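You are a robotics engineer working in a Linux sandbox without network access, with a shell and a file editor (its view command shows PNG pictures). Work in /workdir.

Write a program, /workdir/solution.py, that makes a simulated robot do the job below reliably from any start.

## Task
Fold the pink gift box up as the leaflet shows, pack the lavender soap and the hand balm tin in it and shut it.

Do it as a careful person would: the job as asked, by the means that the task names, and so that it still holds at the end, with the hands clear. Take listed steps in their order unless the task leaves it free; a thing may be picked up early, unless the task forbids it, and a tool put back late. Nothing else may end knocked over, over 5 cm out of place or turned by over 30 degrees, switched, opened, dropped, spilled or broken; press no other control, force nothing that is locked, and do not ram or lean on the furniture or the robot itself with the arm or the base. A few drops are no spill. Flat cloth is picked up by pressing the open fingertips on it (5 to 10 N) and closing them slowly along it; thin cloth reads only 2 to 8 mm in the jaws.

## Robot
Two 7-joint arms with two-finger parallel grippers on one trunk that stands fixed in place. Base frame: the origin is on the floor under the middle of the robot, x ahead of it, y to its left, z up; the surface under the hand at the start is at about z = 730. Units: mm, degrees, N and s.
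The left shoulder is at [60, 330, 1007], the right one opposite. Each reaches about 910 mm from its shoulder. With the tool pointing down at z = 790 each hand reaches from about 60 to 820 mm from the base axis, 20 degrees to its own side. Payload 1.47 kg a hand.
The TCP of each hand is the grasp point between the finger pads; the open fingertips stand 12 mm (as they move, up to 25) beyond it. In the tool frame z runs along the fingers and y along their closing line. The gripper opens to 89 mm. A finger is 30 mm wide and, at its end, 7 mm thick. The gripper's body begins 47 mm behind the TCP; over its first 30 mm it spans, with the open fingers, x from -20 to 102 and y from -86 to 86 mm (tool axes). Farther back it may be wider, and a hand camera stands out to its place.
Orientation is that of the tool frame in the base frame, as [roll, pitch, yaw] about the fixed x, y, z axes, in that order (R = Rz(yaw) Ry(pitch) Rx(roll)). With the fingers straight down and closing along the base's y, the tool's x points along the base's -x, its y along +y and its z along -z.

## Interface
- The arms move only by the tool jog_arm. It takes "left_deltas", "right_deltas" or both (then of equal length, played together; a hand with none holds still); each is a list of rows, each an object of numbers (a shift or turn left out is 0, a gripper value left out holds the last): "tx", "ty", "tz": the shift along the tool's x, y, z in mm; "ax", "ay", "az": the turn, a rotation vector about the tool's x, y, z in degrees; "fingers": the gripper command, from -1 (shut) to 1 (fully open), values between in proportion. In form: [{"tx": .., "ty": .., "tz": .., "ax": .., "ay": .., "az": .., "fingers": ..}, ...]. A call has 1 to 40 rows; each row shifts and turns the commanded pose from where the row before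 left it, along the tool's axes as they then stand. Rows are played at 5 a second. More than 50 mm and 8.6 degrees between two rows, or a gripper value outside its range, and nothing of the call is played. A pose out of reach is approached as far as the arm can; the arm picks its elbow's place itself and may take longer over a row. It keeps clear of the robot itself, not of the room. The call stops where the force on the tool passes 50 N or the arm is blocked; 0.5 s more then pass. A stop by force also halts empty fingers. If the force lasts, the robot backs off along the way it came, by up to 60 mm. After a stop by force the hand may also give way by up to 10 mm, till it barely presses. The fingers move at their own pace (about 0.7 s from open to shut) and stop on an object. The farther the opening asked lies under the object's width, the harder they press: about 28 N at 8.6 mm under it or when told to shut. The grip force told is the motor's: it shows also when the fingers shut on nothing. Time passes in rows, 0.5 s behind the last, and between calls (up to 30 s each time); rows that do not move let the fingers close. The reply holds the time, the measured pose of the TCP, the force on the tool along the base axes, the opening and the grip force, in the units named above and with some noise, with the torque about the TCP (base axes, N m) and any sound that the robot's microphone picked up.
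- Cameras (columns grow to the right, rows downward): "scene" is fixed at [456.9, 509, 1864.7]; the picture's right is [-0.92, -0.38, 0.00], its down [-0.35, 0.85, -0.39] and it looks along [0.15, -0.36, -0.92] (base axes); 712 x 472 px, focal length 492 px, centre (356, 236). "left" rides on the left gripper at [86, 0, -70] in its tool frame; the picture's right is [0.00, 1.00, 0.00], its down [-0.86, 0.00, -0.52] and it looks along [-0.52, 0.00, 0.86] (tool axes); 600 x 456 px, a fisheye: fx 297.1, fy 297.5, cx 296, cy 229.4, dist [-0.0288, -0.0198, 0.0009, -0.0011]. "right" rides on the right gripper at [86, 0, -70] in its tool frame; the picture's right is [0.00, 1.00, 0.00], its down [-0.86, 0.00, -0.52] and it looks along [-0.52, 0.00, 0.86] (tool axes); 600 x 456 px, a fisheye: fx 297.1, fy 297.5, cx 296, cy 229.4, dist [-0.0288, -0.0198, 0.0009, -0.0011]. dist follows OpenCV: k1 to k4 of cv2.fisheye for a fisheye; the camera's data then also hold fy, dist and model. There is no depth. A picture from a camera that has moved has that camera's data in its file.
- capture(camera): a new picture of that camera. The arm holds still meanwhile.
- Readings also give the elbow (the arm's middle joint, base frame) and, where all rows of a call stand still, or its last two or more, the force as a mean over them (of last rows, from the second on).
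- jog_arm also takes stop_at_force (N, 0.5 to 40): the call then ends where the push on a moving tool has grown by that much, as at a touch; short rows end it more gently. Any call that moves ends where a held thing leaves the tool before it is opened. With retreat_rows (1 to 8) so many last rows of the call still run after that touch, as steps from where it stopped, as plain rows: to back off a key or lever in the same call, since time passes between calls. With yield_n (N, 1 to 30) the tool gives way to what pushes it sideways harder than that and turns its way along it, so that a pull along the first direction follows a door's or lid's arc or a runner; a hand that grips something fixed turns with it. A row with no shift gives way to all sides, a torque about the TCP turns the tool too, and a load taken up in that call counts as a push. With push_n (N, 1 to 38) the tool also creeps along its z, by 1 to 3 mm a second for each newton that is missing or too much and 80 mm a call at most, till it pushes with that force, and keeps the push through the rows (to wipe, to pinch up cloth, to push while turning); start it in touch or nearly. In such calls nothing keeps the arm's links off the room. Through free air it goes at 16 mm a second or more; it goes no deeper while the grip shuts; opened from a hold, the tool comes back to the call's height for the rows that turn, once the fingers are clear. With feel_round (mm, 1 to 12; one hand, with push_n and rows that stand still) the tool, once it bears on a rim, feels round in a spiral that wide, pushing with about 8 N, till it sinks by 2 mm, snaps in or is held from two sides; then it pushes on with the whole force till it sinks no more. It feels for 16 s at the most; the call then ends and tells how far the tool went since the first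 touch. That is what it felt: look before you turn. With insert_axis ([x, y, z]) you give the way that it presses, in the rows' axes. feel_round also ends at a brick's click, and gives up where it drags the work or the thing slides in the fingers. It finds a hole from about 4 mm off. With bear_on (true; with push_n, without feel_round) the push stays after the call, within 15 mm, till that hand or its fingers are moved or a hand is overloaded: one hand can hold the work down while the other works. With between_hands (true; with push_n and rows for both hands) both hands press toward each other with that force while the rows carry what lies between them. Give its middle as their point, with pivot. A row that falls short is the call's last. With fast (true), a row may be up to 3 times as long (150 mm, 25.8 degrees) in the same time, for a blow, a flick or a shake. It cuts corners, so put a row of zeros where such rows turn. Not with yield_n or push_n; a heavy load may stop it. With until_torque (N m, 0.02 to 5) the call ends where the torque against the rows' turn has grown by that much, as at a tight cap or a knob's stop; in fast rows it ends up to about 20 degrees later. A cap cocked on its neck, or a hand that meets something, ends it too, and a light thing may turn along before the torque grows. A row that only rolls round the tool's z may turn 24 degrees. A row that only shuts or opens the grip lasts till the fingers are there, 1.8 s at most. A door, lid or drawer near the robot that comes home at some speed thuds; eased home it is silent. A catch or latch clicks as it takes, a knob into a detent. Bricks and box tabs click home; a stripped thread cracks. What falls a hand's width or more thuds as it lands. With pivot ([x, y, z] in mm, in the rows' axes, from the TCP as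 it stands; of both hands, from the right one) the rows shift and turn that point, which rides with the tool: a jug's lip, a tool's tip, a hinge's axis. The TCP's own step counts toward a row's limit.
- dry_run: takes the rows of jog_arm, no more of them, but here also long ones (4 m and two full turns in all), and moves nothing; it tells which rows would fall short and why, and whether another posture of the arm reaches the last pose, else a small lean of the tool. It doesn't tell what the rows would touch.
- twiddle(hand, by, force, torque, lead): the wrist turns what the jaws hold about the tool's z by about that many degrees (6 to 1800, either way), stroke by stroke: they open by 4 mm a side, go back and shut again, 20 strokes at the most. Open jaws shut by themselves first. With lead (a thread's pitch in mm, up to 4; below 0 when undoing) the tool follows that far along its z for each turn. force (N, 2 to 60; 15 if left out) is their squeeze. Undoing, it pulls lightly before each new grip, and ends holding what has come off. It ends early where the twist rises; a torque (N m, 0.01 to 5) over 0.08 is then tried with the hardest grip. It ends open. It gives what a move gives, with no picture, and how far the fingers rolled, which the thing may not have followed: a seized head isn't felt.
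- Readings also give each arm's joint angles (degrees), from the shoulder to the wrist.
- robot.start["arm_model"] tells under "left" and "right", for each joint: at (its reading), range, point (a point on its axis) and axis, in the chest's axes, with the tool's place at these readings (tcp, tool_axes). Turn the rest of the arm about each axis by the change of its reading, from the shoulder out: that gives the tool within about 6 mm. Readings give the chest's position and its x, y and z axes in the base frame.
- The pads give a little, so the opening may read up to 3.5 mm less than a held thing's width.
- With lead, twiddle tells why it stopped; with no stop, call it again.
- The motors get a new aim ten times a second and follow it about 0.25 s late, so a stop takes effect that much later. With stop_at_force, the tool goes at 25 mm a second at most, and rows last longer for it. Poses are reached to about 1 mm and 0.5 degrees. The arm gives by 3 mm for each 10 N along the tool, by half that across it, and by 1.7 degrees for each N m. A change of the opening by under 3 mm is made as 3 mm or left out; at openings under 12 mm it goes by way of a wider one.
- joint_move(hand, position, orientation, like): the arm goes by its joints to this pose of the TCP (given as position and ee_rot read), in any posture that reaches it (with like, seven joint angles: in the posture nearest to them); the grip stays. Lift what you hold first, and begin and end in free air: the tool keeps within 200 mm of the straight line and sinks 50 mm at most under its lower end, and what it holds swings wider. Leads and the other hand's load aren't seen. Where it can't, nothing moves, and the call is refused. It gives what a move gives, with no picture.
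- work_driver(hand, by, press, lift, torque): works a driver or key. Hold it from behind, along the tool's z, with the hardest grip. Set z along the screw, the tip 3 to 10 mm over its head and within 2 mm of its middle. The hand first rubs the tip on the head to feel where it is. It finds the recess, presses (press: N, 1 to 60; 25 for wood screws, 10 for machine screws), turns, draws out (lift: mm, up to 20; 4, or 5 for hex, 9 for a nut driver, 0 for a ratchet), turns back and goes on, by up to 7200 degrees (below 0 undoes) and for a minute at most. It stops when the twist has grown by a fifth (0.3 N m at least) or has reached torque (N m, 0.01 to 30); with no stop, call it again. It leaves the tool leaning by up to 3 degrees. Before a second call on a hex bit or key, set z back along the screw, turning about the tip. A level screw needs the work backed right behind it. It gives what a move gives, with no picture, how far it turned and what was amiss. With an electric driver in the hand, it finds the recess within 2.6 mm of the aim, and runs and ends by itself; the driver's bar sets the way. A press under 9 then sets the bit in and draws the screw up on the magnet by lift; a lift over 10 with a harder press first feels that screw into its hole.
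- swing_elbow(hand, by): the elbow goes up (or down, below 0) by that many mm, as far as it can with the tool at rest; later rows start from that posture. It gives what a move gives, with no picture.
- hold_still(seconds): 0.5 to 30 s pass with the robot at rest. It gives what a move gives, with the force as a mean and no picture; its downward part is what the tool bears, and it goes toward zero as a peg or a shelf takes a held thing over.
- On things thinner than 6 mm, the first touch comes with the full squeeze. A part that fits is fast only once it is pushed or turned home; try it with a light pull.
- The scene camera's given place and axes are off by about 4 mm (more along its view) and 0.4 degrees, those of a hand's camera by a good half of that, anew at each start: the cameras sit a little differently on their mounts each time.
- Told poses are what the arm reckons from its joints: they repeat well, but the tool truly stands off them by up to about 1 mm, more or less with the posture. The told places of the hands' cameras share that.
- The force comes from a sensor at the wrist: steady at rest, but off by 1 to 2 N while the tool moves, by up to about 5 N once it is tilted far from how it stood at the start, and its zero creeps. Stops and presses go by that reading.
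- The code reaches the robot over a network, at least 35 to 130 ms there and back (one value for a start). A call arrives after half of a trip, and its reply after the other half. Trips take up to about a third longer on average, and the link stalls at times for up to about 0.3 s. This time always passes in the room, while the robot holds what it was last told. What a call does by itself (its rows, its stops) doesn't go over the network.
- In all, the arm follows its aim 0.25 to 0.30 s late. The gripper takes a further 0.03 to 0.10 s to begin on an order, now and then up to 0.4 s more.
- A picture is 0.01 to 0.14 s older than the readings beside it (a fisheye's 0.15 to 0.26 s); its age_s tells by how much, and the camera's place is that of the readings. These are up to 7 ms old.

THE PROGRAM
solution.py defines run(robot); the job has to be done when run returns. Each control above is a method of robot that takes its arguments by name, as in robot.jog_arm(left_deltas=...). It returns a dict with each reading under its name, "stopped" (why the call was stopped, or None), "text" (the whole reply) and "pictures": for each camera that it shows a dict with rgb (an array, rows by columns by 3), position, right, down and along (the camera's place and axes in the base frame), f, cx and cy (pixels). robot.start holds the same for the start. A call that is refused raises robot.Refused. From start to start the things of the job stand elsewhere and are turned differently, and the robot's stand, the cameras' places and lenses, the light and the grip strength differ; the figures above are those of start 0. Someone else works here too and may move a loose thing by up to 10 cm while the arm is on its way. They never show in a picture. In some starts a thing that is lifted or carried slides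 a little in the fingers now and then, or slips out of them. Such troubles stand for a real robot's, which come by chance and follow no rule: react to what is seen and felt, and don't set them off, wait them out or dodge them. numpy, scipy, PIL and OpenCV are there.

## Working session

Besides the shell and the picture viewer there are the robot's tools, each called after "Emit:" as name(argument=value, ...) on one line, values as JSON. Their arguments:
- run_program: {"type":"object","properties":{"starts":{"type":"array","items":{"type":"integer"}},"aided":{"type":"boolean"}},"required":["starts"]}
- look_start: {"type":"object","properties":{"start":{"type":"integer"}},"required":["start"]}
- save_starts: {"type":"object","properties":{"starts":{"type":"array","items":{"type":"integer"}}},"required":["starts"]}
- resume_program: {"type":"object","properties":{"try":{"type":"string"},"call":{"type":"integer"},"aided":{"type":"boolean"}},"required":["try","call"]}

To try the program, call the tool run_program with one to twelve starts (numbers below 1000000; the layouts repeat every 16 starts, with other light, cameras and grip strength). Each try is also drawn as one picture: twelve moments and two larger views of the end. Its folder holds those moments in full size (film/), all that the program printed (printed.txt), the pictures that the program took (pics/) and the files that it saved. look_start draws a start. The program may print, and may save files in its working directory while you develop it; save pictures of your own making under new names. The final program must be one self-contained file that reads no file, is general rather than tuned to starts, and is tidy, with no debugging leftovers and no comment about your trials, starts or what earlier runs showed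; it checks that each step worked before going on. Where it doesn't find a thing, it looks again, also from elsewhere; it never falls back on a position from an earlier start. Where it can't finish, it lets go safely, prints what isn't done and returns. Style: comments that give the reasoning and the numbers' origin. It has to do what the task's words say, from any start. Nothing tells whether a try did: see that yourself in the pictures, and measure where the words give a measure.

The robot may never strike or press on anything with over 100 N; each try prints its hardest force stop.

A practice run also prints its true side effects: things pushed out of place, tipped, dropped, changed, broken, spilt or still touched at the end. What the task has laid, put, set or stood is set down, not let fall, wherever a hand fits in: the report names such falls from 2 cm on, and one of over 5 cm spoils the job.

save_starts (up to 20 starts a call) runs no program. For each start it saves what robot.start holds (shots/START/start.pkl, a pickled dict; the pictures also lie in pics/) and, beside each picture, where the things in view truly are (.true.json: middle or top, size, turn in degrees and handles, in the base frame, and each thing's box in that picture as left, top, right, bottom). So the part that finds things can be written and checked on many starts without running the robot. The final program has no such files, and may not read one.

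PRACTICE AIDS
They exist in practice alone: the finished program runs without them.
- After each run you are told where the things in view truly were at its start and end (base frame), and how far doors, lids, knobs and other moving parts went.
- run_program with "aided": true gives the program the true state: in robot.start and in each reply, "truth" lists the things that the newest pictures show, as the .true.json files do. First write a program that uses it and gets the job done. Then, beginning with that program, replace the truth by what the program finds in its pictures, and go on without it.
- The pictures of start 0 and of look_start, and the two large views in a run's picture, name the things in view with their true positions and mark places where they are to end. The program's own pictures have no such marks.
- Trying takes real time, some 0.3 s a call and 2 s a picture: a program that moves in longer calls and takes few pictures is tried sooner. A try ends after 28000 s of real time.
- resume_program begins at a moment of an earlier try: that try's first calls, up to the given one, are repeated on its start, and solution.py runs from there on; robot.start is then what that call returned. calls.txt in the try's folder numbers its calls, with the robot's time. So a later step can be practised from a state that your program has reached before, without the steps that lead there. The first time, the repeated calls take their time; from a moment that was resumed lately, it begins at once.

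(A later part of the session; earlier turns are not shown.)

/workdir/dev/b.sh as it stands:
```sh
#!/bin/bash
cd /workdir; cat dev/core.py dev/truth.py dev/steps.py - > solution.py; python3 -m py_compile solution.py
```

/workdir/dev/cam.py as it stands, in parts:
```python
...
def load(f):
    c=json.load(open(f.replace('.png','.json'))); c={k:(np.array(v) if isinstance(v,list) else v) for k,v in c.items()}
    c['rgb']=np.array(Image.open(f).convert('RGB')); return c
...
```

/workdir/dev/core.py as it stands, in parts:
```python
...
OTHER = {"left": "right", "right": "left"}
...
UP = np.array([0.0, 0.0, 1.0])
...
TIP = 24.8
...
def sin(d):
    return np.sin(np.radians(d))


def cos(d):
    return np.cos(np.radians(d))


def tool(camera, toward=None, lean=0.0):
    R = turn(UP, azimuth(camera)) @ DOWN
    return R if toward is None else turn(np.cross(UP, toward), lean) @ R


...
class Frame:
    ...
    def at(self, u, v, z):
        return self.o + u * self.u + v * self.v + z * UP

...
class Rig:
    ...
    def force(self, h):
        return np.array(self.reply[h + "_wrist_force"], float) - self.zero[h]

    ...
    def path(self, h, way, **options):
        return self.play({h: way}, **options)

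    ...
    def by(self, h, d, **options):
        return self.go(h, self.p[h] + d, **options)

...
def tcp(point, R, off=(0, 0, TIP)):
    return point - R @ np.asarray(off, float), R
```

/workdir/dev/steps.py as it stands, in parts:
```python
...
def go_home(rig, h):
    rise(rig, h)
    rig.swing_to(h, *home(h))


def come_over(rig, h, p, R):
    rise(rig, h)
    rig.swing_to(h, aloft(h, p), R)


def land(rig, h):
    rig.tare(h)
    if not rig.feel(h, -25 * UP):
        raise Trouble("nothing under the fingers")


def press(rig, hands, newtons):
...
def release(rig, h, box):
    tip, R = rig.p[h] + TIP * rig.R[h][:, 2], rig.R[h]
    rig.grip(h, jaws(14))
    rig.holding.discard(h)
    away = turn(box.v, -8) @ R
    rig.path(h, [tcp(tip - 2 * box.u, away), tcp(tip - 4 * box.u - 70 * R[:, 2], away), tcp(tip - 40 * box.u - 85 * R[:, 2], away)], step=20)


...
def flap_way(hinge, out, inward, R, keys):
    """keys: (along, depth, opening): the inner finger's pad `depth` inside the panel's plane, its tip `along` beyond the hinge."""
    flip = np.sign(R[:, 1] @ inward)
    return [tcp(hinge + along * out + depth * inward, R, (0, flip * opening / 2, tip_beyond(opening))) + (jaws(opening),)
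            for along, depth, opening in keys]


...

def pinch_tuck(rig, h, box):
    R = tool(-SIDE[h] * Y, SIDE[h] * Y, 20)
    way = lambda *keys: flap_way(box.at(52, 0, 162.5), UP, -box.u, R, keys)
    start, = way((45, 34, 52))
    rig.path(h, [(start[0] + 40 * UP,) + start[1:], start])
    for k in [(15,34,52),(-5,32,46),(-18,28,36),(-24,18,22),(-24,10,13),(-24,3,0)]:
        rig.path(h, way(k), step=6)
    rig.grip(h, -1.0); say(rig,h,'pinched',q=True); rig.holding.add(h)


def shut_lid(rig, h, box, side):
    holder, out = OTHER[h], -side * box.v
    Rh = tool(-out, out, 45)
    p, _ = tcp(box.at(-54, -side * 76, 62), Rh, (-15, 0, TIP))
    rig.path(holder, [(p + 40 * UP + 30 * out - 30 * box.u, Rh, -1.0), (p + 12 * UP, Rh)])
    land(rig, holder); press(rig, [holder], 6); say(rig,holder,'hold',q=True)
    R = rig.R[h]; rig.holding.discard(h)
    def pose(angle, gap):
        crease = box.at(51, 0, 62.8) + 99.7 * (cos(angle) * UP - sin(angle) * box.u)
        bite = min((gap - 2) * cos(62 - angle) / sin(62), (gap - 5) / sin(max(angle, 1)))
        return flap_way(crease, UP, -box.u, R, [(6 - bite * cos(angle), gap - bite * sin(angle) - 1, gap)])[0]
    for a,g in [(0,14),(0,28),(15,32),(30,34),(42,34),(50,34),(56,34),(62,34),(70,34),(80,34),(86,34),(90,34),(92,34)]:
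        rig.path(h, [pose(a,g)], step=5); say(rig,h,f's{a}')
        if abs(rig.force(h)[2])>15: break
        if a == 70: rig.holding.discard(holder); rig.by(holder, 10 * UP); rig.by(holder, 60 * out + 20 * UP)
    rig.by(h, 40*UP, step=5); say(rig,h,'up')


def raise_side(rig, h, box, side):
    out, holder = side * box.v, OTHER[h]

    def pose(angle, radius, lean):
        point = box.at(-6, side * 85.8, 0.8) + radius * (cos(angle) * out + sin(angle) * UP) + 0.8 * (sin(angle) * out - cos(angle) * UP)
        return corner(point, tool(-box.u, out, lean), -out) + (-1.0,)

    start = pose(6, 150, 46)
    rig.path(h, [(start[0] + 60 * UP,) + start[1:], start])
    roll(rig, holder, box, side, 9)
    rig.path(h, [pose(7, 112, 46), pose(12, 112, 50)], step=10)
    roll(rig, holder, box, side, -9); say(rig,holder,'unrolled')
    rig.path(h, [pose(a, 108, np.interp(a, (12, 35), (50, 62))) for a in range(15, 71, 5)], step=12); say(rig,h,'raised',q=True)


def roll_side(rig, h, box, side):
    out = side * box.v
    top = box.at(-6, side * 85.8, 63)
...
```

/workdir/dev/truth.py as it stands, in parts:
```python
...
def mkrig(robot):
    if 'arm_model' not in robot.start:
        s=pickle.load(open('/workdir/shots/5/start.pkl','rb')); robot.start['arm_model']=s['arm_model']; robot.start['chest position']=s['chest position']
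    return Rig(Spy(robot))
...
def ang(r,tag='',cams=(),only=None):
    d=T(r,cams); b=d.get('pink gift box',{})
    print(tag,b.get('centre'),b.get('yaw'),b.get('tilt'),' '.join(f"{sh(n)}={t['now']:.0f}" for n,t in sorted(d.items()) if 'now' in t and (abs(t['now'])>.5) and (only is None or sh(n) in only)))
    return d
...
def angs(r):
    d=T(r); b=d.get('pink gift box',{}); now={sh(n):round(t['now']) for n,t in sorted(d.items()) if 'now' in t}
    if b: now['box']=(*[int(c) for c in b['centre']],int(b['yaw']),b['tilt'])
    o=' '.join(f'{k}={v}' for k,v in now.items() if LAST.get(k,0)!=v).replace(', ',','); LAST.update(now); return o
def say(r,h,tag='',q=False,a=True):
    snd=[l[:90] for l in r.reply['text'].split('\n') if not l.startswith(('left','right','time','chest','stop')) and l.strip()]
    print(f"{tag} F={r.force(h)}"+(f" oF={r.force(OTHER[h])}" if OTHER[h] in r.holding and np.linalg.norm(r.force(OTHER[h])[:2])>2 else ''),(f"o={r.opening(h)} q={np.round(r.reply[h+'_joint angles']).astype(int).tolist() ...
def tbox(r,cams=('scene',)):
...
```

```bash
cd /workdir; tail -42 runs/033_start5/printed.txt | cut -c1-200; sed -n '/^EDGE/,$p' runs/033_start5/solution.py; sed -n 250,270p runs/033_start5/calls.txt;  sed -n '/^EDGE/,$p' runs/035_start5/solution.py; grep -h "^p\|^k\|pinch" runs/03[12]_start5/printed.txt | cut -c1-150 | head -20
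```

```text
w3 F=[ 0.4  0.6 -0.2]   llw=158 lid=-1
off F=[ 0.2  1.3 -0.3]   bw=89 llw=90 box=(520,-1,731,90,0)
pinched F=[-1.3 -0.1 -0.1] o=5.9 q=[7, 10, 27, 124, 20, 38, -72]  lid=1 rfe=89 tf=172
MARK 494.7
Traceback (most recent call last):
  File "solution.py", line 554, in run
    shut_lid(r,B,box,1)
    ~~~~~~~~^^^^^^^^^^^
  File "solution.py", line 490, in shut_lid
    land(rig, holder); press(rig, [holder], 6); say(rig,holder,'hold',q=True)
    ~~~~^^^^^^^^^^^^^
  File "solution.py", line 275, in land
    if not rig.feel(h, -25 * UP):
           ~~~~~~~~^^^^^^^^^^^^^
  File "solution.py", line 190, in feel
    return not self.by(h, d, step=step, stop_at_force=force)
               ~~~~~~~^^^^^^^^^^^^^^^^^^^^^^^^^^^^^^^^^^^^^^
  File "solution.py", line 184, in by
    return self.go(h, self.p[h] + d, **options)
           ~~~~~~~^^^^^^^^^^^^^^^^^^^^^^^^^^^^^
  File "solution.py", line 181, in go
    return self.path(h, [goal if fingers is None else goal + (fingers,)], **options)
           ~~~~~~~~~^^^^^^^^^^^^^^^^^^^^^^^^^^^^^^^^^^^^^^^^^^^^^^^^^^^^^^^^^^^^^^^^
  File "solution.py", line 177, in path
    return self.play({h: way}, **options)
           ~~~~~~~~~^^^^^^^^^^^^^^^^^^^^^
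  File "solution.py", line 167, in play
    raise Trouble(f"the {h} hand fell short of its aim: {self.reply['text'][:300]}")
<run_path>.Trouble: the right hand fell short of its aim: time: 497.0
left_position: [576.6, 83.7, 839.3]
left_ee_rot: [-178.9, -45.4, -90.0]
left_wrist_force: [-1.2, -1.4, 0.1]
left_wrist_torque: [0.02, 0.08, -0.05]
left_opening: 2.1
left_grip_force: 25.1
left_joint angles: [0.9, 26.5, 13.5, 113.1, 58.8, 45.7, -121.7]
left_elbow: [235.8, 314.9, 1246.9]
ri
EDGE=395
def run(robot):
    r=mkrig(robot); A,B='left','right'
    box=tbox(r)
    for h,s in ((A,-1),(B,1)): press_tab(r,h,box,s); go_home(r,h)
    box=tbox(r)
    pick(r,A,vec(601,408,0),heading(7),46); pack(r,A,box,-27,46)
    box=tbox(r)
    pick(r,B,vec(499,-480,0),X,45); pack(r,B,box,30,45)
    box=tbox(r); print('MARK',r.reply['time'])
    take_front(r,B,box,25,-box.v,box.v,45,0)
    come_over(r,A,box.at(51,-200,0),tool(box.v,-box.v,62))
    crease_tuck(r,A,box,-1)
    fold_wing(r,A,box,-1)
    release(r,B)
    take_front(r,A,box,-25,box.v,-box.v,45,0)
    come_over(r,B,box.at(51,200,0),tool(-box.v,box.v,62))
    fold_wing(r,B,box,1)
    r.by(B,120*UP)
    pinch_tuck(r,B,box)
    release(r,A); print('MARK',r.reply['time'])
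    shut_lid(r,B,box,1)
    go_home(r,A); go_home(r,B); ang(r,'end',['scene'])
250 457.4 s jog_arm
251 459.4 s jog_arm
252 460.9 s jog_arm
253 462.2 s joint_move
254 463.8 s jog_arm
255 467.2 s jog_arm
256 471.4 s jog_arm
257 474.9 s jog_arm
258 476.9 s jog_arm
259 479.1 s jog_arm
260 480.7 s jog_arm
261 482.1 s jog_arm
262 483.2 s jog_arm
263 484.2 s jog_arm
264 485.8 s jog_arm
265 491.3 s jog_arm
266 492.1 s jog_arm
267 493.2 s jog_arm
268 494.7 s jog_arm
269 496.1 s jog_arm
270 497.0 s jog_arm
EDGE=395
def run(robot):
    r=mkrig(robot); A,B='left','right'
    r.holding.update(HANDS)
    box=tbox(r); angs(r)
    release(r,A,box); say(r,A,'released')
    shut_lid(r,B,box,1)
    go_home(r,A); go_home(r,B); ang(r,'end',['scene'])
pressed F=[-1.6  0.1 11.6]   bw=90 fw=86 liw=95 lwt=84 lid=-1 rbe=90 rfe=90 riw=92 rlw=1 row=90 rwt=87 tf=1 box=(524,0,731,90,0)
pressed F=[-0.4 -0.3 10.4]   fw=89 lbe=90 lfe=90 liw=91 low=90 lwt=88
p(15, 34, 52) F=[0.2 0.3 1. ]   fw=88 lid=1 tf=74 box=(521,0,732,90,1)
p(-5, 32, 46) F=[0.6 0.  2.5]   fw=87 lid=2 tf=109 box=(521,-1,731,90,0)
p(-18, 28, 36) F=[ 0.8 -0.2  2.7]   tf=134 box=(521,0,731,90,0)
p(-24, 18, 22) F=[1.  0.5 1.7]   lid=-3 tf=149 box=(520,0,731,90,0)
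p(-24, 10, 13) F=[0.9 0.4 0.2]   tf=163 box=(520,-1,731,90,0)
p(-24, 3, 0) F=[ 2.5 -0.5  0.1] oF=[-2.8  1.  -0.5]   bw=88 lid=1 tf=172 box=(519,0,731,90,0)
pinched F=[ 2.5 -0.8  0.3] oF=[-2.8  1.1 -0.7] o=5.9 q=[49, 8, -16, 124, 30, 40, -78]  box=(519,-1,731,90,0)
```

```bash
cd /workdir
python3 - <<'E'
s=open('dev/steps.py').read()
a=s.index('def pinch_tuck'); b=s.index('def raise_side')
new='''def shut_lid(rig, h, box, side):
    holder, out = OTHER[h], -side * box.v
    Rh = tool(-out, out, 45)
    p, _ = tcp(box.at(-54, -side * 76, 62), Rh, (-15, 0, TIP))
    rig.path(holder, [(p + 40 * UP + 30 * out - 30 * box.u, Rh, -1.0), (p + 12 * UP, Rh)])
    land(rig, holder); press(rig, [holder], 8); say(rig,holder,'hold',q=True)
    R, gap = tool(out, -out, 15), 46

    def crease(angle):
        return box.at(51, 0, 62.8) + 99.7 * (cos(angle) * UP - sin(angle) * box.u)

    def die(angle, tuck):
        """Both fingertips at one height, the back one on the lid, the front one on the tuck."""
        depth = (gap - 2.5) / (np.tan(np.radians(angle)) + np.tan(np.radians(180 - angle - tuck)))
        return flap_way(crease(angle), UP, -box.u, R, [(4 - depth, gap - 1 - depth * np.tan(np.radians(angle)), gap)])[0]

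    def push(angle, radius):
        """The back fingertip on the lid at `radius` from its hinge."""
        point = box.at(51, 0, 63.6) + radius * (cos(angle) * UP - sin(angle) * box.u)
        return flap_way(point, UP, -box.u, R, [(4, gap, gap)])[0]

    way = flap_way(crease(0), UP, -box.u, R, [(85, 34, gap), (40, 34, gap), (15, 34, gap), (0, 36, gap)])
    rig.path(h, way[:2]); rig.path(h, way[2:], step=6); say(rig,h,'on')
    for a,t in [(8,104),(20,106),(32,110),(42,114),(48,116),(54,116),(58,116),(62,115)]:
        rig.path(h, [die(a,t)], step=5); say(rig,h,f's{a}')
    for a,rr in [(65,62),(70,70)]:
        rig.path(h, [push(a,rr)], step=5); say(rig,h,f'p{a}')
    rig.holding.discard(holder); rig.by(holder, 10 * UP); rig.by(holder, 60 * out + 20 * UP)
    for a,rr in [(78,76),(85,80),(90,82),(92,82)]:
        rig.path(h, [push(a,rr)], step=5); say(rig,h,f'p{a}')
        if abs(rig.force(h)[2])>15: break
    rig.by(h, 40*UP, step=5); say(rig,h,'up')


'''
open('dev/steps.py','w').write(s[:a]+new+s[b:])
E
cat > dev/m1.py <<'E'
EDGE=395
def run(robot):
    r=mkrig(robot); A,B='left','right'
    r.holding.add(A)
    box=tbox(r); ang(r,'start',['scene']); angs(r)
    release(r,A,box); say(r,A,'released')
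    shut_lid(r,B,box,1)
    go_home(r,A); go_home(r,B); robot.hold_still(seconds=20); ang(r,'end',['scene'])
E
dev/b.sh < dev/m1.py
```

```text
(no output)
```

Emit:
resume_program(try="033_start5", call=258, aided=true)

```text
start 5: the program ran to its end; ended at 541 s after 36 calls; force stops 0; side effects: none; picture: runs/037_start5/film.png
truly, at the start (base frame, mm): pink gift box middle [568.0, 11.0, 731.0], turned -86.0 degrees; lavender soap middle [601.0, 408.0, 739.0], turned 7.0 degrees; pink gift box inside top [572.0, 11.0, 732.0], turned -86.0 degrees; hand balm tin middle [562.0, -248.0, 739.0], turned -109.0 degrees; pink gift box right front ear middle [496.0, -100.0, 731.0], turned to -0.0 degrees (shut 90.0, open 0.0); pink gift box right inner wall middle [581.0, -172.0, 731.0], turned to -0.0 degrees (shut 90.0, open 0.0); pink gift box right wall top middle [579.0, -139.0, 731.0], turned to -0.0 degrees (shut 90.0, open 0.0); pink gift box right outer wall middle [577.0, -106.0, 731.0], turned to -0.0 degrees (shut 90.0, open 0.0); pink gift box front wall middle [487.0, 5.0, 731.0], turned to 0.0 degrees (shut 90.0, open 0.0); pink gift box right back ear middle [656.0, -89.0, 731.0], turned to 0.0 degrees (shut 90.0, open 0.0); pink gift box left front ear middle [481.0, 111.0, 731.0], turned to -0.0 degrees (shut 90.0, open 0.0); pink gift box back wall middle [650.0, 16.0, 731.0], turned to -0.0 degrees (shut 90.0, open 0.0); pink gift box right lid wing middle [739.0, -78.0, 731.0], turned to 0.0 degrees (shut 90.0, open 0.0); pink gift box left outer wall middle [560.0, 128.0, 731.0], turned to -0.0 degrees (shut 90.0, open 0.0)
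truly, at the end (base frame, mm): pink gift box middle [541.0, -6.0, 731.0], turned 104.0 degrees; lavender soap middle [531.0, 28.0, 741.0], turned 13.0 degrees; pink gift box inside top [537.0, -7.0, 732.0], turned 104.0 degrees; pink gift box right wall top middle [521.0, 75.0, 793.0], turned to 87.6 degrees (shut 90.0, open 0.0); pink gift box left wall top middle [560.0, -87.0, 793.0], turned to 88.0 degrees (shut 90.0, open 0.0); pink gift box left back ear middle [533.0, -94.0, 760.0], turned to 89.5 degrees (shut 90.0, open 0.0); pink gift box right outer wall middle [520.0, 78.0, 762.0], turned to 89.6 degrees (shut 90.0, open 0.0); pink gift box left outer wall middle [561.0, -90.0, 762.0], turned to 89.6 degrees (shut 90.0, open 0.0); pink gift box right lid wing middle [523.0, 69.0, 769.0], turned to 90.1 degrees (shut 90.0, open 0.0); pink gift box right inner wall middle [522.0, 73.0, 763.0], turned to 91.7 degrees (shut 90.0, open 0.0); pink gift box left lid wing middle [559.0, -81.0, 769.0], turned to 90.0 degrees (shut 90.0, open 0.0); pink gift box right front ear middle [549.0, 82.0, 761.0], turned to 89.4 degrees (shut 90.0, open 0.0); pink gift box left inner wall middle [560.0, -85.0, 763.0], turned to 91.3 degrees (shut 90.0, open 0.0); pink gift box left front ear middle [589.0, -80.0, 761.0], turned to 89.4 degrees (shut 90.0, open 0.0); pink gift box back wall middle [492.0, -18.0, 762.0], turned to 91.2 degrees (shut 90.0, open 0.0); pink gift box lid middle [541.0, -6.0, 792.0], turned to 90.1 degrees (shut 90.0, open 0.0)
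truly, parts that move: pink gift box right front ear turns from 90 (shut) to 0 (open) degrees: -0 at the start, -0 to 90 on the way, 89.4 at the end; pink gift box right inner wall turns from 90 (shut) to 0 (open) degrees: -0 at the start, -0 to 102.2 on the way, 91.7 at the end; pink gift box right wall top turns from 90 (shut) to 0 (open) degrees: -0 at the start, -0 to 87.7 on the way, 87.6 at the end; pink gift box right outer wall turns from 90 (shut) to 0 (open) degrees: -0 at the start, -0 to 90.4 on the way, 89.6 at the end; pink gift box front wall turns from 90 (shut) to 0 (open) degrees: 0 at the start, 0 to 90.2 on the way, 89.1 at the end; pink gift box right back ear turns from 90 (shut) to 0 (open) degrees: 0 at the start, 0 to 90 on the way, 89.5 at the end; pink gift box left front ear turns from 90 (shut) to 0 (open) degrees: -0 at the start, -0 to 90 on the way, 89.4 at the end; pink gift box back wall turns from 90 (shut) to 0 (open) degrees: -0 at the start, -0 to 91.2 on the way, 91.2 at the end
start [520.0, -1.0, 731.0] 90.0 0 bw=89 fw=90 lfe=90 liw=91 lwt=88 lid=-1 rbe=89 rfe=90 riw=92 rlw=90 row=90 rwt=88
released F=[0.4 0.  0.5]   llw=90 tf=62
hold F=[0.1 0.1 7.1] o=0.0 q=[1, 29, 14, 112, 59, 45, -123]  
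on F=[ 0.2 -0.1  0.6]   lid=1 tf=97
s8 F=[ 0.1 -0.1  1. ]   bw=91 lid=11 rbe=90 tf=101
s20 F=[-0.4 -0.3  1.8]   lid=16 tf=106
s32 F=[-0.1  0.2  2.1]   lid=27 tf=110
s42 F=[ 0.3 -0.5  2.7]   lid=37 tf=112
s48 F=[ 0.6 -0.8  2.6]   lid=42 tf=114
s54 F=[-1.1 -1.7  5.5]   lid=46 tf=113
s58 F=[ 1.1 -0.7  3.2]   lid=52
s62 F=[ 0.2 -0.2  2.8]   lid=57 tf=112
p65 F=[-1.1 -0.6  0.7]   lid=58 box=(527,-3,731,94,0)
p70 F=[-5.9 -1.8  4.1] oF=[ 5.5 -0.1  0.6]   fw=89 lid=59 rfe=89 box=(532,-4,731,98,0)
p78 F=[-1.   0.2  0.9]   lfe=89 low=90 lid=70 tf=104 box=(539,-6,731,103,0)
p85 F=[-0.6  0.3  1.3]   lid=80 tf=98 box=(541,-6,731,104,0)
p90 F=[-0.6 -0.1  0.8]   lid=87 tf=92
p92 F=[-0.2  0.1  1.7]   lid=90 tf=90
up F=[ 0.4  0.  -0.5]   
end [541.0, -6.0, 731.0] 104.0 0 lbe=90 lfe=89 liw=91 llw=90 low=90 lwt=88 rbe=90 rfe=89 riw=92 rlw=90 row=90 rwt=88
```

View /workdir/runs/037_start5/film.png

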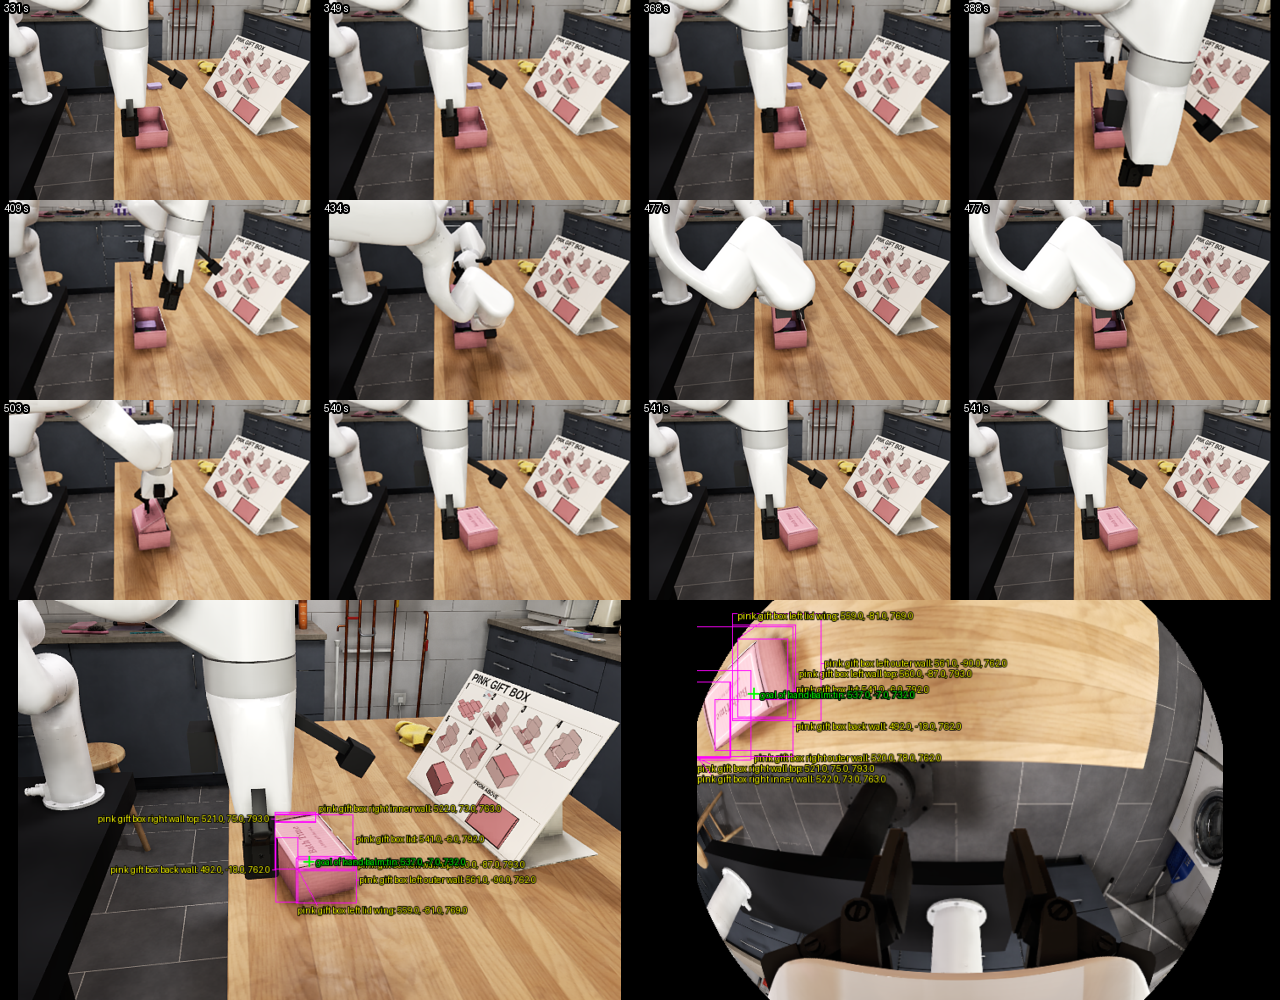

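```bash
cd /workdir
python3 - <<'E'
s=open('dev/steps.py').read()
a=s.index('def shut_lid'); b=s.index('def raise_side')
new='''def shut_lid(rig, h, box, side):
    R, gap = tool(-side * box.v), 46

    def crease(angle):
        return box.at(51, 0, 62.8) + 99.7 * (cos(angle) * UP - sin(angle) * box.u)

    def die(angle, tuck):
        """Both fingertips at one height, the back one on the lid, the front one on the tuck."""
        depth = (gap - 2.5) / (np.tan(np.radians(angle)) + np.tan(np.radians(180 - angle - tuck)))
        return flap_way(crease(angle), UP, -box.u, R, [(-depth, gap - 1 - depth * np.tan(np.radians(angle)), gap)])[0]

    def push(angle, radius):
        """The back fingertip on the lid at `radius` from its hinge."""
        point = box.at(51, 0, 63.6) + radius * (cos(angle) * UP - sin(angle) * box.u)
        return flap_way(point, UP, -box.u, R, [(0, gap, gap)])[0]

    way = flap_way(crease(0), UP, -box.u, R, [(85, 34, gap), (40, 34, gap), (12, 34, gap), (-3, 36, gap)])
    rig.path(h, way[:2]); rig.path(h, way[2:], step=6); say(rig,h,'on')
    for a,t in [(8,104),(20,106),(32,110),(42,114),(48,116),(54,116),(58,116),(62,115)]:
        rig.path(h, [die(a,t)], step=5); say(rig,h,f's{a}')
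    for a,rr in [(66,57),(72,58),(78,59),(85,60),(90,60),(92,60)]:
        rig.path(h, [push(a,rr)], step=5); say(rig,h,f'p{a}')
        if abs(rig.force(h)[2])>15: break
    rig.by(h, 40*UP, step=5); say(rig,h,'up')


'''
open('dev/steps.py','w').write(s[:a]+new+s[b:])
E
cat > dev/m1.py <<'E'
EDGE=395
def run(robot):
    r=mkrig(robot); A,B='left','right'
    r.holding.add(A)
    box=tbox(r); angs(r)
    release(r,A,box); say(r,A,'released'); go_home(r,A)
    come_over(r,B,box.at(51,0,0),tool(-box.v))
    shut_lid(r,B,box,1)
    go_home(r,B); robot.hold_still(seconds=20); ang(r,'end',['scene'])
E
dev/b.sh < dev/m1.py
```

```text
(no output)
```

Emit:
resume_program(try="033_start5", call=258, aided=true)

```text
start 5: the program ran to its end; ended at 533 s after 28 calls; force stops 0; side effects: none; picture: runs/038_start5/film.png
truly, at the start (base frame, mm): pink gift box middle [568.0, 11.0, 731.0], turned -86.0 degrees; lavender soap middle [601.0, 408.0, 739.0], turned 7.0 degrees; pink gift box inside top [572.0, 11.0, 732.0], turned -86.0 degrees; hand balm tin middle [562.0, -248.0, 739.0], turned -109.0 degrees; pink gift box right front ear middle [496.0, -100.0, 731.0], turned to -0.0 degrees (shut 90.0, open 0.0); pink gift box right inner wall middle [581.0, -172.0, 731.0], turned to -0.0 degrees (shut 90.0, open 0.0); pink gift box right wall top middle [579.0, -139.0, 731.0], turned to -0.0 degrees (shut 90.0, open 0.0); pink gift box right outer wall middle [577.0, -106.0, 731.0], turned to -0.0 degrees (shut 90.0, open 0.0); pink gift box front wall middle [487.0, 5.0, 731.0], turned to 0.0 degrees (shut 90.0, open 0.0); pink gift box right back ear middle [656.0, -89.0, 731.0], turned to 0.0 degrees (shut 90.0, open 0.0); pink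 gift box left front ear middle [481.0, 111.0, 731.0], turned to -0.0 degrees (shut 90.0, open 0.0); pink gift box back wall middle [650.0, 16.0, 731.0], turned to -0.0 degrees (shut 90.0, open 0.0); pink gift box right lid wing middle [739.0, -78.0, 731.0], turned to 0.0 degrees (shut 90.0, open 0.0); pink gift box left outer wall middle [560.0, 128.0, 731.0], turned to -0.0 degrees (shut 90.0, open 0.0)
truly, at the end (base frame, mm): pink gift box middle [527.0, -1.0, 731.0], turned 90.0 degrees; lavender soap middle [525.0, 34.0, 741.0], turned 0.0 degrees; pink gift box inside top [523.0, -1.0, 732.0], turned 90.0 degrees; hand balm tin middle [523.0, -31.0, 741.0], turned -109.0 degrees; pink gift box left wall top middle [527.0, -84.0, 793.0], turned to 88.0 degrees (shut 90.0, open 0.0); pink gift box right wall top middle [526.0, 83.0, 793.0], turned to 87.6 degrees (shut 90.0, open 0.0); pink gift box left back ear middle [499.0, -84.0, 760.0], turned to 89.5 degrees (shut 90.0, open 0.0); pink gift box left outer wall middle [527.0, -87.0, 762.0], turned to 89.6 degrees (shut 90.0, open 0.0); pink gift box right outer wall middle [526.0, 85.0, 762.0], turned to 89.6 degrees (shut 90.0, open 0.0); pink gift box left lid wing middle [527.0, -78.0, 769.0], turned to 90.0 degrees (shut 90.0, open 0.0); pink gift box right lid wing middle [527.0, 77.0, 769.0], turned to 90.1 degrees (shut 90.0, open 0.0); pink gift box left inner wall middle [527.0, -82.0, 763.0], turned to 91.3 degrees (shut 90.0, open 0.0); pink gift box right inner wall middle [526.0, 80.0, 763.0], turned to 91.7 degrees (shut 90.0, open 0.0); pink gift box left front ear middle [556.0, -84.0, 761.0], turned to 89.4 degrees (shut 90.0, open 0.0); pink gift box right front ear middle [555.0,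 83.0, 761.0], turned to 89.4 degrees (shut 90.0, open 0.0); pink gift box lid middle [527.0, -1.0, 792.0], turned to 89.6 degrees (shut 90.0, open 0.0)
truly, parts that move: pink gift box right front ear turns from 90 (shut) to 0 (open) degrees: -0 at the start, -0 to 89.5 on the way, 89.4 at the end; pink gift box right inner wall turns from 90 (shut) to 0 (open) degrees: -0 at the start, -0 to 91.7 on the way, 91.7 at the end; pink gift box right wall top turns from 90 (shut) to 0 (open) degrees: -0 at the start, -0 to 87.6 on the way, 87.6 at the end; pink gift box right outer wall turns from 90 (shut) to 0 (open) degrees: -0 at the start, -0 to 89.6 on the way, 89.6 at the end; pink gift box front wall turns from 90 (shut) to 0 (open) degrees: 0 at the start, 0 to 90 on the way, 89.3 at the end; pink gift box right back ear turns from 90 (shut) to 0 (open) degrees: 0 at the start, 0 to 0 on the way, 0 at the end; pink gift box left front ear turns from 90 (shut) to 0 (open) degrees: -0 at the start, -0 to 89.5 on the way, 89.4 at the end; pink gift box back wall turns from 90 (shut) to 0 (open) degrees: -0 at the start, -0 to 91.2 on the way, 91.1 at the end
released F=[-0.2 -0.2  0.4]   llw=90 tf=62
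on F=[0.7 0.  0.9]   lid=1 tf=92
s8 F=[ 0.2 -0.1  0.8]   bw=91 lbe=90 lid=10 tf=100
s20 F=[-0.3 -0.8  1.8]   lid=17 tf=104
s32 F=[ 0.1 -0.1  2.4]   lid=28 tf=107
s42 F=[0.4 0.2 2.4]   lid=38 tf=110
s48 F=[0.7 0.3 3. ]   lid=43 tf=111
s54 F=[1.1 0.2 3.4]   lid=49 tf=109
s58 F=[1.3 0.3 3.4]   lid=53
s62 F=[0.8 0.2 3.4]   lid=57 tf=108
p66 F=[-1.  -0.4  1.9]   fw=89 lfe=89 lid=59 rfe=89 tf=107 box=(525,-1,731,90,0)
p72 F=[-1.1  0.6  1.8]   lid=66 tf=105 box=(526,-1,731,90,0)
p78 F=[-0.7  0.2  2. ]   lid=73 tf=102 box=(527,-1,731,90,0)
p85 F=[-0.7  0.1  1.9]   lid=80 tf=98
p90 F=[1.  0.3 1.4]   lid=86 tf=93
p92 F=[0.6 0.  1.5]   lid=90 tf=90
up F=[ 0.4  0.  -0.2]   
end [527.0, -1.0, 731.0] 90.0 0 bw=91 lbe=90 lfe=89 liw=91 llw=90 low=90 lwt=88 lid=90 rfe=89 riw=92 rlw=90 rwt=88
```

```bash
cd /workdir; cat dev/cam.py dev/mont.py; for d in runs/02[5-9]* runs/03*; do echo $d $(ls $d/pics/*.png 2>/dev/null| xargs -n1 basename | tr '\n' ' '); done; python3 - <<'E'
import json,glob
for s in range(16):
    o={}
    for f in glob.glob(f'shots/{s}/pics/*.true.json'):
        for t in json.load(open(f))['things']: o[t['name']]=t
    print(s,[ (o[n]['centre'],o[n]['yaw'],o[n]['size']) for n in ('pink gift box','lavender soap','hand balm tin') if n in o], [n for n in o if 'pink' not in n and n not in('lavender soap','hand balm tin')])
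E
```

```text
import numpy as np, cv2, json
from PIL import Image
def load(f):
    c=json.load(open(f.replace('.png','.json'))); c={k:(np.array(v) if isinstance(v,list) else v) for k,v in c.items()}
    c['rgb']=np.array(Image.open(f).convert('RGB')); return c
def project(c,P):
    P=np.asarray(P,float); d=P-c['position']
    x,y,z=d@c['right'],d@c['down'],d@c['along']
    if c.get('model')=='fisheye':
        r=np.hypot(x,y); th=np.arctan2(r,z); k=c['dist']
        td=th*(1+k[0]*th**2+k[1]*th**4+k[2]*th**6+k[3]*th**8); s=td/np.maximum(r,1e-9)
        return np.stack([c['f']*x*s+c['cx'],c['fy']*y*s+c['cy']],-1)
    return np.stack([c['f']*x/z+c['cx'],c['f']*y/z+c['cy']],-1)
def ray(c,uv):
    uv=np.asarray(uv,float)
    x=(uv[...,0]-c['cx'])/c['f']; y=(uv[...,1]-c['cy'])/c.get('fy',c['f'])
    if c.get('model')=='fisheye':
        td=np.hypot(x,y); th=td.copy(); k=c['dist']
        for i in range(10): th=td/(1+k[0]*th**2+k[1]*th**4+k[2]*th**6+k[3]*th**8)
        s=np.sin(th)/np.maximum(td,1e-9); x,y,z=x*s,y*s,np.cos(th)
    else: z=np.ones_like(x)
    d=x[...,None]*c['right']+y[...,None]*c['down']+z[...,None]*c['along']
    return d/np.linalg.norm(d,axis=-1,keepdims=True)
def hit(c,uv,z):
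    d=ray(c,uv); return c['position']+d*((z-c['position'][2])/d[...,2])[...,None]
def rect(c,o,ex,ey,w,h,s=1):
    u,v=np.meshgrid(np.arange(int(w*s))/s,np.arange(int(h*s))/s)
    P=np.array(o)+u[...,None]*np.array(ex)+v[...,None]*np.array(ey)
    m=project(c,P).astype(np.float32)
    return cv2.remap(c['rgb'],m[...,0],m[...,1],cv2.INTER_CUBIC)
def tri(cs,uvs):
    A=np.zeros((3,3));b=np.zeros(3)
    for c,uv in zip(cs,uvs):
        d=ray(c,np.array(uv,float)); M=np.eye(3)-np.outer(d,d); A+=M;b+=M@c['position']
    return np.linalg.solve(A,b)
import sys,glob
from PIL import Image
# usage: mont.py run pattern cols scale [first last]
run=sorted(glob.glob('runs/*'))[-1] if sys.argv[1]=='-' else glob.glob(f'runs/{int(sys.argv[1]):03d}_*')[0]
fs=sorted(glob.glob(f'{run}/{sys.argv[2]}'))
cols=int(sys.argv[3]); s=float(sys.argv[4])
if len(sys.argv)>5: fs=eval('fs['+sys.argv[5]+']') if ':' in sys.argv[5] else [fs[int(i)] for i in sys.argv[5].split(',')]
ims=[Image.open(f).convert('RGB') for f in fs]
if len(sys.argv)>6: ims=[i.crop(tuple(map(int,sys.argv[6].split(',')))) for i in ims]
ims=[i.resize((int(i.width*s),int(i.height*s)),Image.LANCZOS) for i in ims]
w=max(i.width for i in ims);h=max(i.height for i in ims)
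W=Image.new('RGB',(w*cols,h*((len(ims)+cols-1)//cols)))
from PIL import ImageDraw
for k,i in enumerate(ims):
    ImageDraw.Draw(i).text((2,2),fs[k].split('/')[-1][:-4],fill=(0,255,255)); W.paste(i,((k%cols)*w,(k//cols)*h))
W.save('dev/a.png'); print(run,len(fs),W.size)
runs/025_start5 115_scene.png 121_scene.png 129_scene.png 138_scene.png 169_scene.png
runs/026_start5 122_scene.png 146_right.png 148_right.png 150_right.png 152_right.png 155_right.png 159_right.png 169_scene.png
runs/027_start5 128_scene.png
runs/028_start5 130_scene.png 131_scene.png 137_scene.png 168_right.png 178_scene.png
runs/029_start5 180_scene.png 181_scene.png 185_scene.png 222_scene.png
runs/030_start5 181_scene.png 182_scene.png 186_scene.png 223_scene.png
runs/031_start5 224_scene.png 225_scene.png 249_scene.png 300_scene.png 304_scene.png
runs/032_start5 298_scene.png 309_scene.png 318_scene.png
runs/033_start5 225_scene.png 226_scene.png 251_scene.png 263_scene.png 275_scene.png
runs/034_start5 320_scene.png
runs/035_start5 321_scene.png 350_scene.png
runs/036_start5 351_scene.png 352_scene.png 375_scene.png
runs/037_start5 311_scene.png 312_scene.png 348_scene.png
runs/038_start5 312_scene.png 341_scene.png
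0 [([594.0, 81.0, 731.0], -114.0, [171.0, 102.0, 2.0]), ([651.0, 395.0, 739.0], -95.0, [72.0, 46.0, 19.0]), ([649.0, -275.0, 739.0], -105.0, [45.0, 45.0, 18.0])] []
1 [([563.0, 119.0, 731.0], -47.0, [171.0, 102.0, 2.0]), ([601.0, 386.0, 739.0], 116.0, [72.0, 46.0, 19.0]), ([569.0, -231.0, 739.0], -98.0, [45.0, 45.0, 18.0])] []
2 [([557.0, -32.0, 731.0], -37.0, [171.0, 102.0, 2.0]), ([524.0, 265.0, 739.0], 82.0, [72.0, 46.0, 19.0]), ([531.0, -282.0, 739.0], -87.0, [45.0, 45.0, 18.0])] []
3 [([559.0, 38.0, 731.0], -56.0, [171.0, 102.0, 2.0]), ([585.0, 292.0, 739.0], 168.0, [72.0, 46.0, 19.0]), ([622.0, -317.0, 739.0], -83.0, [45.0, 45.0, 18.0])] []
4 [([492.0, -113.0, 731.0], -50.0, [171.0, 102.0, 2.0]), ([589.0, 306.0, 739.0], -43.0, [72.0, 46.0, 19.0]), ([572.0, -386.0, 739.0], -67.0, [45.0, 45.0, 18.0])] []
5 [([568.0, 11.0, 731.0], -86.0, [171.0, 102.0, 2.0]), ([601.0, 408.0, 739.0], 7.0, [72.0, 46.0, 19.0]), ([562.0, -248.0, 739.0], -109.0, [45.0, 45.0, 18.0])] []
6 [([535.0, -73.0, 731.0], -63.0, [171.0, 102.0, 2.0]), ([622.0, 237.0, 739.0], 21.0, [72.0, 46.0, 19.0]), ([633.0, -356.0, 739.0], -103.0, [45.0, 45.0, 18.0])] []
7 [([602.0, 35.0, 731.0], -158.0, [171.0, 102.0, 2.0]), ([562.0, 350.0, 739.0], -35.0, [72.0, 46.0, 19.0]), ([596.0, -255.0, 739.0], -100.0, [45.0, 45.0, 18.0])] []
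8 [([499.0, 27.0, 731.0], -37.0, [171.0, 102.0, 2.0]), ([556.0, 389.0, 739.0], 175.0, [72.0, 46.0, 19.0]), ([579.0, -291.0, 739.0], -122.0, [45.0, 45.0, 18.0])] []
9 [([591.0, -70.0, 731.0], -77.0, [171.0, 102.0, 2.0]), ([671.0, 257.0, 739.0], -167.0, [72.0, 46.0, 19.0]), ([643.0, -357.0, 739.0], -107.0, [45.0, 45.0, 18.0])] []
10 [([560.0, 48.0, 731.0], -106.0, [171.0, 102.0, 2.0]), ([633.0, 289.0, 739.0], -112.0, [72.0, 46.0, 19.0]), ([621.0, -380.0, 739.0], -87.0, [45.0, 45.0, 18.0])] []
11 [([586.0, -58.0, 731.0], -39.0, [171.0, 102.0, 2.0]), ([625.0, 297.0, 739.0], -67.0, [72.0, 46.0, 19.0]), ([662.0, -334.0, 739.0], -77.0, [45.0, 45.0, 18.0])] []
12 [([618.0, -38.0, 731.0], -114.0, [171.0, 102.0, 2.0]), ([715.0, 367.0, 739.0], -133.0, [72.0, 46.0, 19.0]), ([617.0, -288.0, 739.0], -95.0, [45.0, 45.0, 18.0])] []
13 [([581.0, 11.0, 731.0], -121.0, [171.0, 102.0, 2.0]), ([597.0, 308.0, 739.0], 88.0, [72.0, 46.0, 19.0]), ([603.0, -326.0, 739.0], -60.0, [45.0, 45.0, 18.0])] []
14 [([552.0, 116.0, 731.0], -132.0, [171.0, 102.0, 2.0]), ([566.0, 408.0, 739.0], 57.0, [72.0, 46.0, 19.0]), ([547.0, -243.0, 739.0], -75.0, [45.0, 45.0, 18.0])] []
15 [([472.0, 24.0, 731.0], -84.0, [171.0, 102.0, 2.0]), ([514.0, 354.0, 739.0], -150.0, [72.0, 46.0, 19.0]), ([589.0, -244.0, 739.0], -83.0, [45.0, 45.0, 18.0])] []
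```

```bash
cd /workdir; for n in 014 018 020 027 028 030; do echo "== $n"; sed -n '/^EDGE/,$p' runs/${n}_start5/solution.py | cut -c1-220; done; cat runs/027_start5/printed.txt | cut -c1-160 | tail -22
```

```text
== 014
== 018
EDGE=395
def run(robot):
    r=mkrig(robot); A,B='left','right'
    box=tbox(r); goal=Frame(EDGE+72,0,0)
    drag(r,box,goal)
    for h in HANDS: go_home(r,h)
    box=tbox(r); print(box.o,box.yaw)
    fold_front(r,box)
    for h in HANDS: go_home(r,h)
    ang(r,'end',['scene'])
== 020
EDGE=395
def run(robot):
    r=mkrig(robot); A,B='left','right'
    box=tbox(r); goal=Frame(EDGE+200,-30,180)
    take_front(r,B,box,-40,-box.v)
    carry(r,B,box,goal); say(r,B,'carried',q=True)
    release(r,B)
    box=tbox(r); print(box.o,box.yaw)
    fold_back(r,box)
    for h in HANDS: go_home(r,h)
    ang(r,'end',['scene'])
== 027
EDGE=395
def run(robot):
    r=mkrig(robot); A,B='left','right'
    r.holding.add(A); r.p[A]=r.p[A]-5*UP
    box=Frame(595,-31,180)
    pose = lambda a: wall_pose(box, 1, 30, -box.v, a, 48, np.interp(a,(70,95,150),(55,48,28)))
    say(r,B,'start')
    r.p[B],r.R[B]=pose(155)
    r.play({B:[pose(155)]*40}); say(r,B,'held')
    for top in (155,160,165,170,175):
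        r.path(B,[pose(b) for b in np.linspace(top-5,72,10)],step=15); say(r,B,'off')
        r.path(B,[pose(b) for b in np.linspace(72,top,10)],step=15); say(r,B,f'top{top}')
    r.path(B,[pose(b) for b in np.linspace(top-5,72,10)],step=15); say(r,B,'off'); r.by(B,50*box.u)
    let_go(r,A)
    for h in HANDS: go_home(r,h)
    ang(r,'end',['scene'])
== 028
EDGE=395
def run(robot):
    r=mkrig(robot); A,B='left','right'
    box=tbox(r)
    take_front(r,B,box,35,-box.v,box.v,40)
    carry(r,B,box,Frame(EDGE+130,0,box.yaw+wrap(180-box.yaw))); say(r,B,'carried',q=True)
    box=tbox(r); print(box.o,box.yaw)
    fold_ear(r,A,box,-1,-1,87); fold_ear(r,A,box,-1,1,90)
    raise_side(r,A,box,-1); print('MARK',r.reply['time'])
    roll_side(r,A,box,-1)
    go_home(r,A); release(r,B); go_home(r,B); ang(r,'end',['scene'])
== 030
EDGE=395
def run(robot):
    r=mkrig(robot); A,B='right','left'
    box=tbox(r)
    take_front(r,B,box,-25,box.v,-box.v,40)
    box=tbox(r); print(box.o,box.yaw)
    fold_ear(r,A,box,1,-1); fold_ear(r,A,box,1,1)
    raise_side(r,A,box,1)
    roll_side(r,A,box,1)
    go_home(r,A); release(r,B); go_home(r,B); ang(r,'end',['scene'])
start F=[-4.6 -2.8  8.5]    bw=149 fw=82 lbe=-15 lfe=-10 lid=1 rbe=-15 rfe=-10 box=(597,-31,731,90,0)
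held F=[-2.5 -1.8  5.8]    bw=151 fw=78 lbe=-26 lid=0 rbe=-26
off F=[1.1 0.3 0.5]    bw=90 lbe=-12 rbe=-12 tf=1
top155 F=[-2.  -2.4  8.3]    bw=149 lbe=-15 rbe=-15 box=(599,-31,731,91,0)
off F=[1.1 0.5 0.4]    bw=90 lbe=-11 lid=1 rbe=-11
top160 F=[-3.9 -3.7 11.6]    bw=150 lbe=-16 rbe=-16 box=(602,-30,731,92,0)
off F=[1.  0.3 0.4]    bw=90 lbe=-11 rbe=-11
top165 F=[-7.  -5.1 15.9]    bw=151 lbe=-17 rbe=-17 box=(604,-30,731,93,0)
off F=[1.4 0.4 0. ]    bw=90 lbe=-11 lid=0 rbe=-11
top170 F=[-5.  -3.9 18. ]    bw=151 lbe=-18 rbe=-18 box=(607,-29,731,94,0)
off F=[1.1 0.5 0.3]    bw=90 fw=77 lbe=-11 rbe=-11
top175 F=[-5.5 -5.8 21.5]    bw=151 lbe=-18 lid=1 rbe=-18 box=(612,-27,731,95,0)
off F=[1.3 0.2 0.3]    bw=90 lbe=-11 rbe=-11
end [609.0, -28.0, 731.0] 96.0 0 lbe=-11 lfe=-10 lid=1 rbe=-11 tf=1
```

```bash
cd /workdir; python3 - <<'E'
from PIL import Image
W=Image.new('RGB',(4*400,4*304))
for s in range(16):
    W.paste(Image.open(f'shots/{s}/pics/000_right.png').convert('RGB').resize((400,304),Image.LANCZOS),((s%4)*400,(s//4)*304))
W.save('dev/a.png')
E
```

```text
(no output)
```

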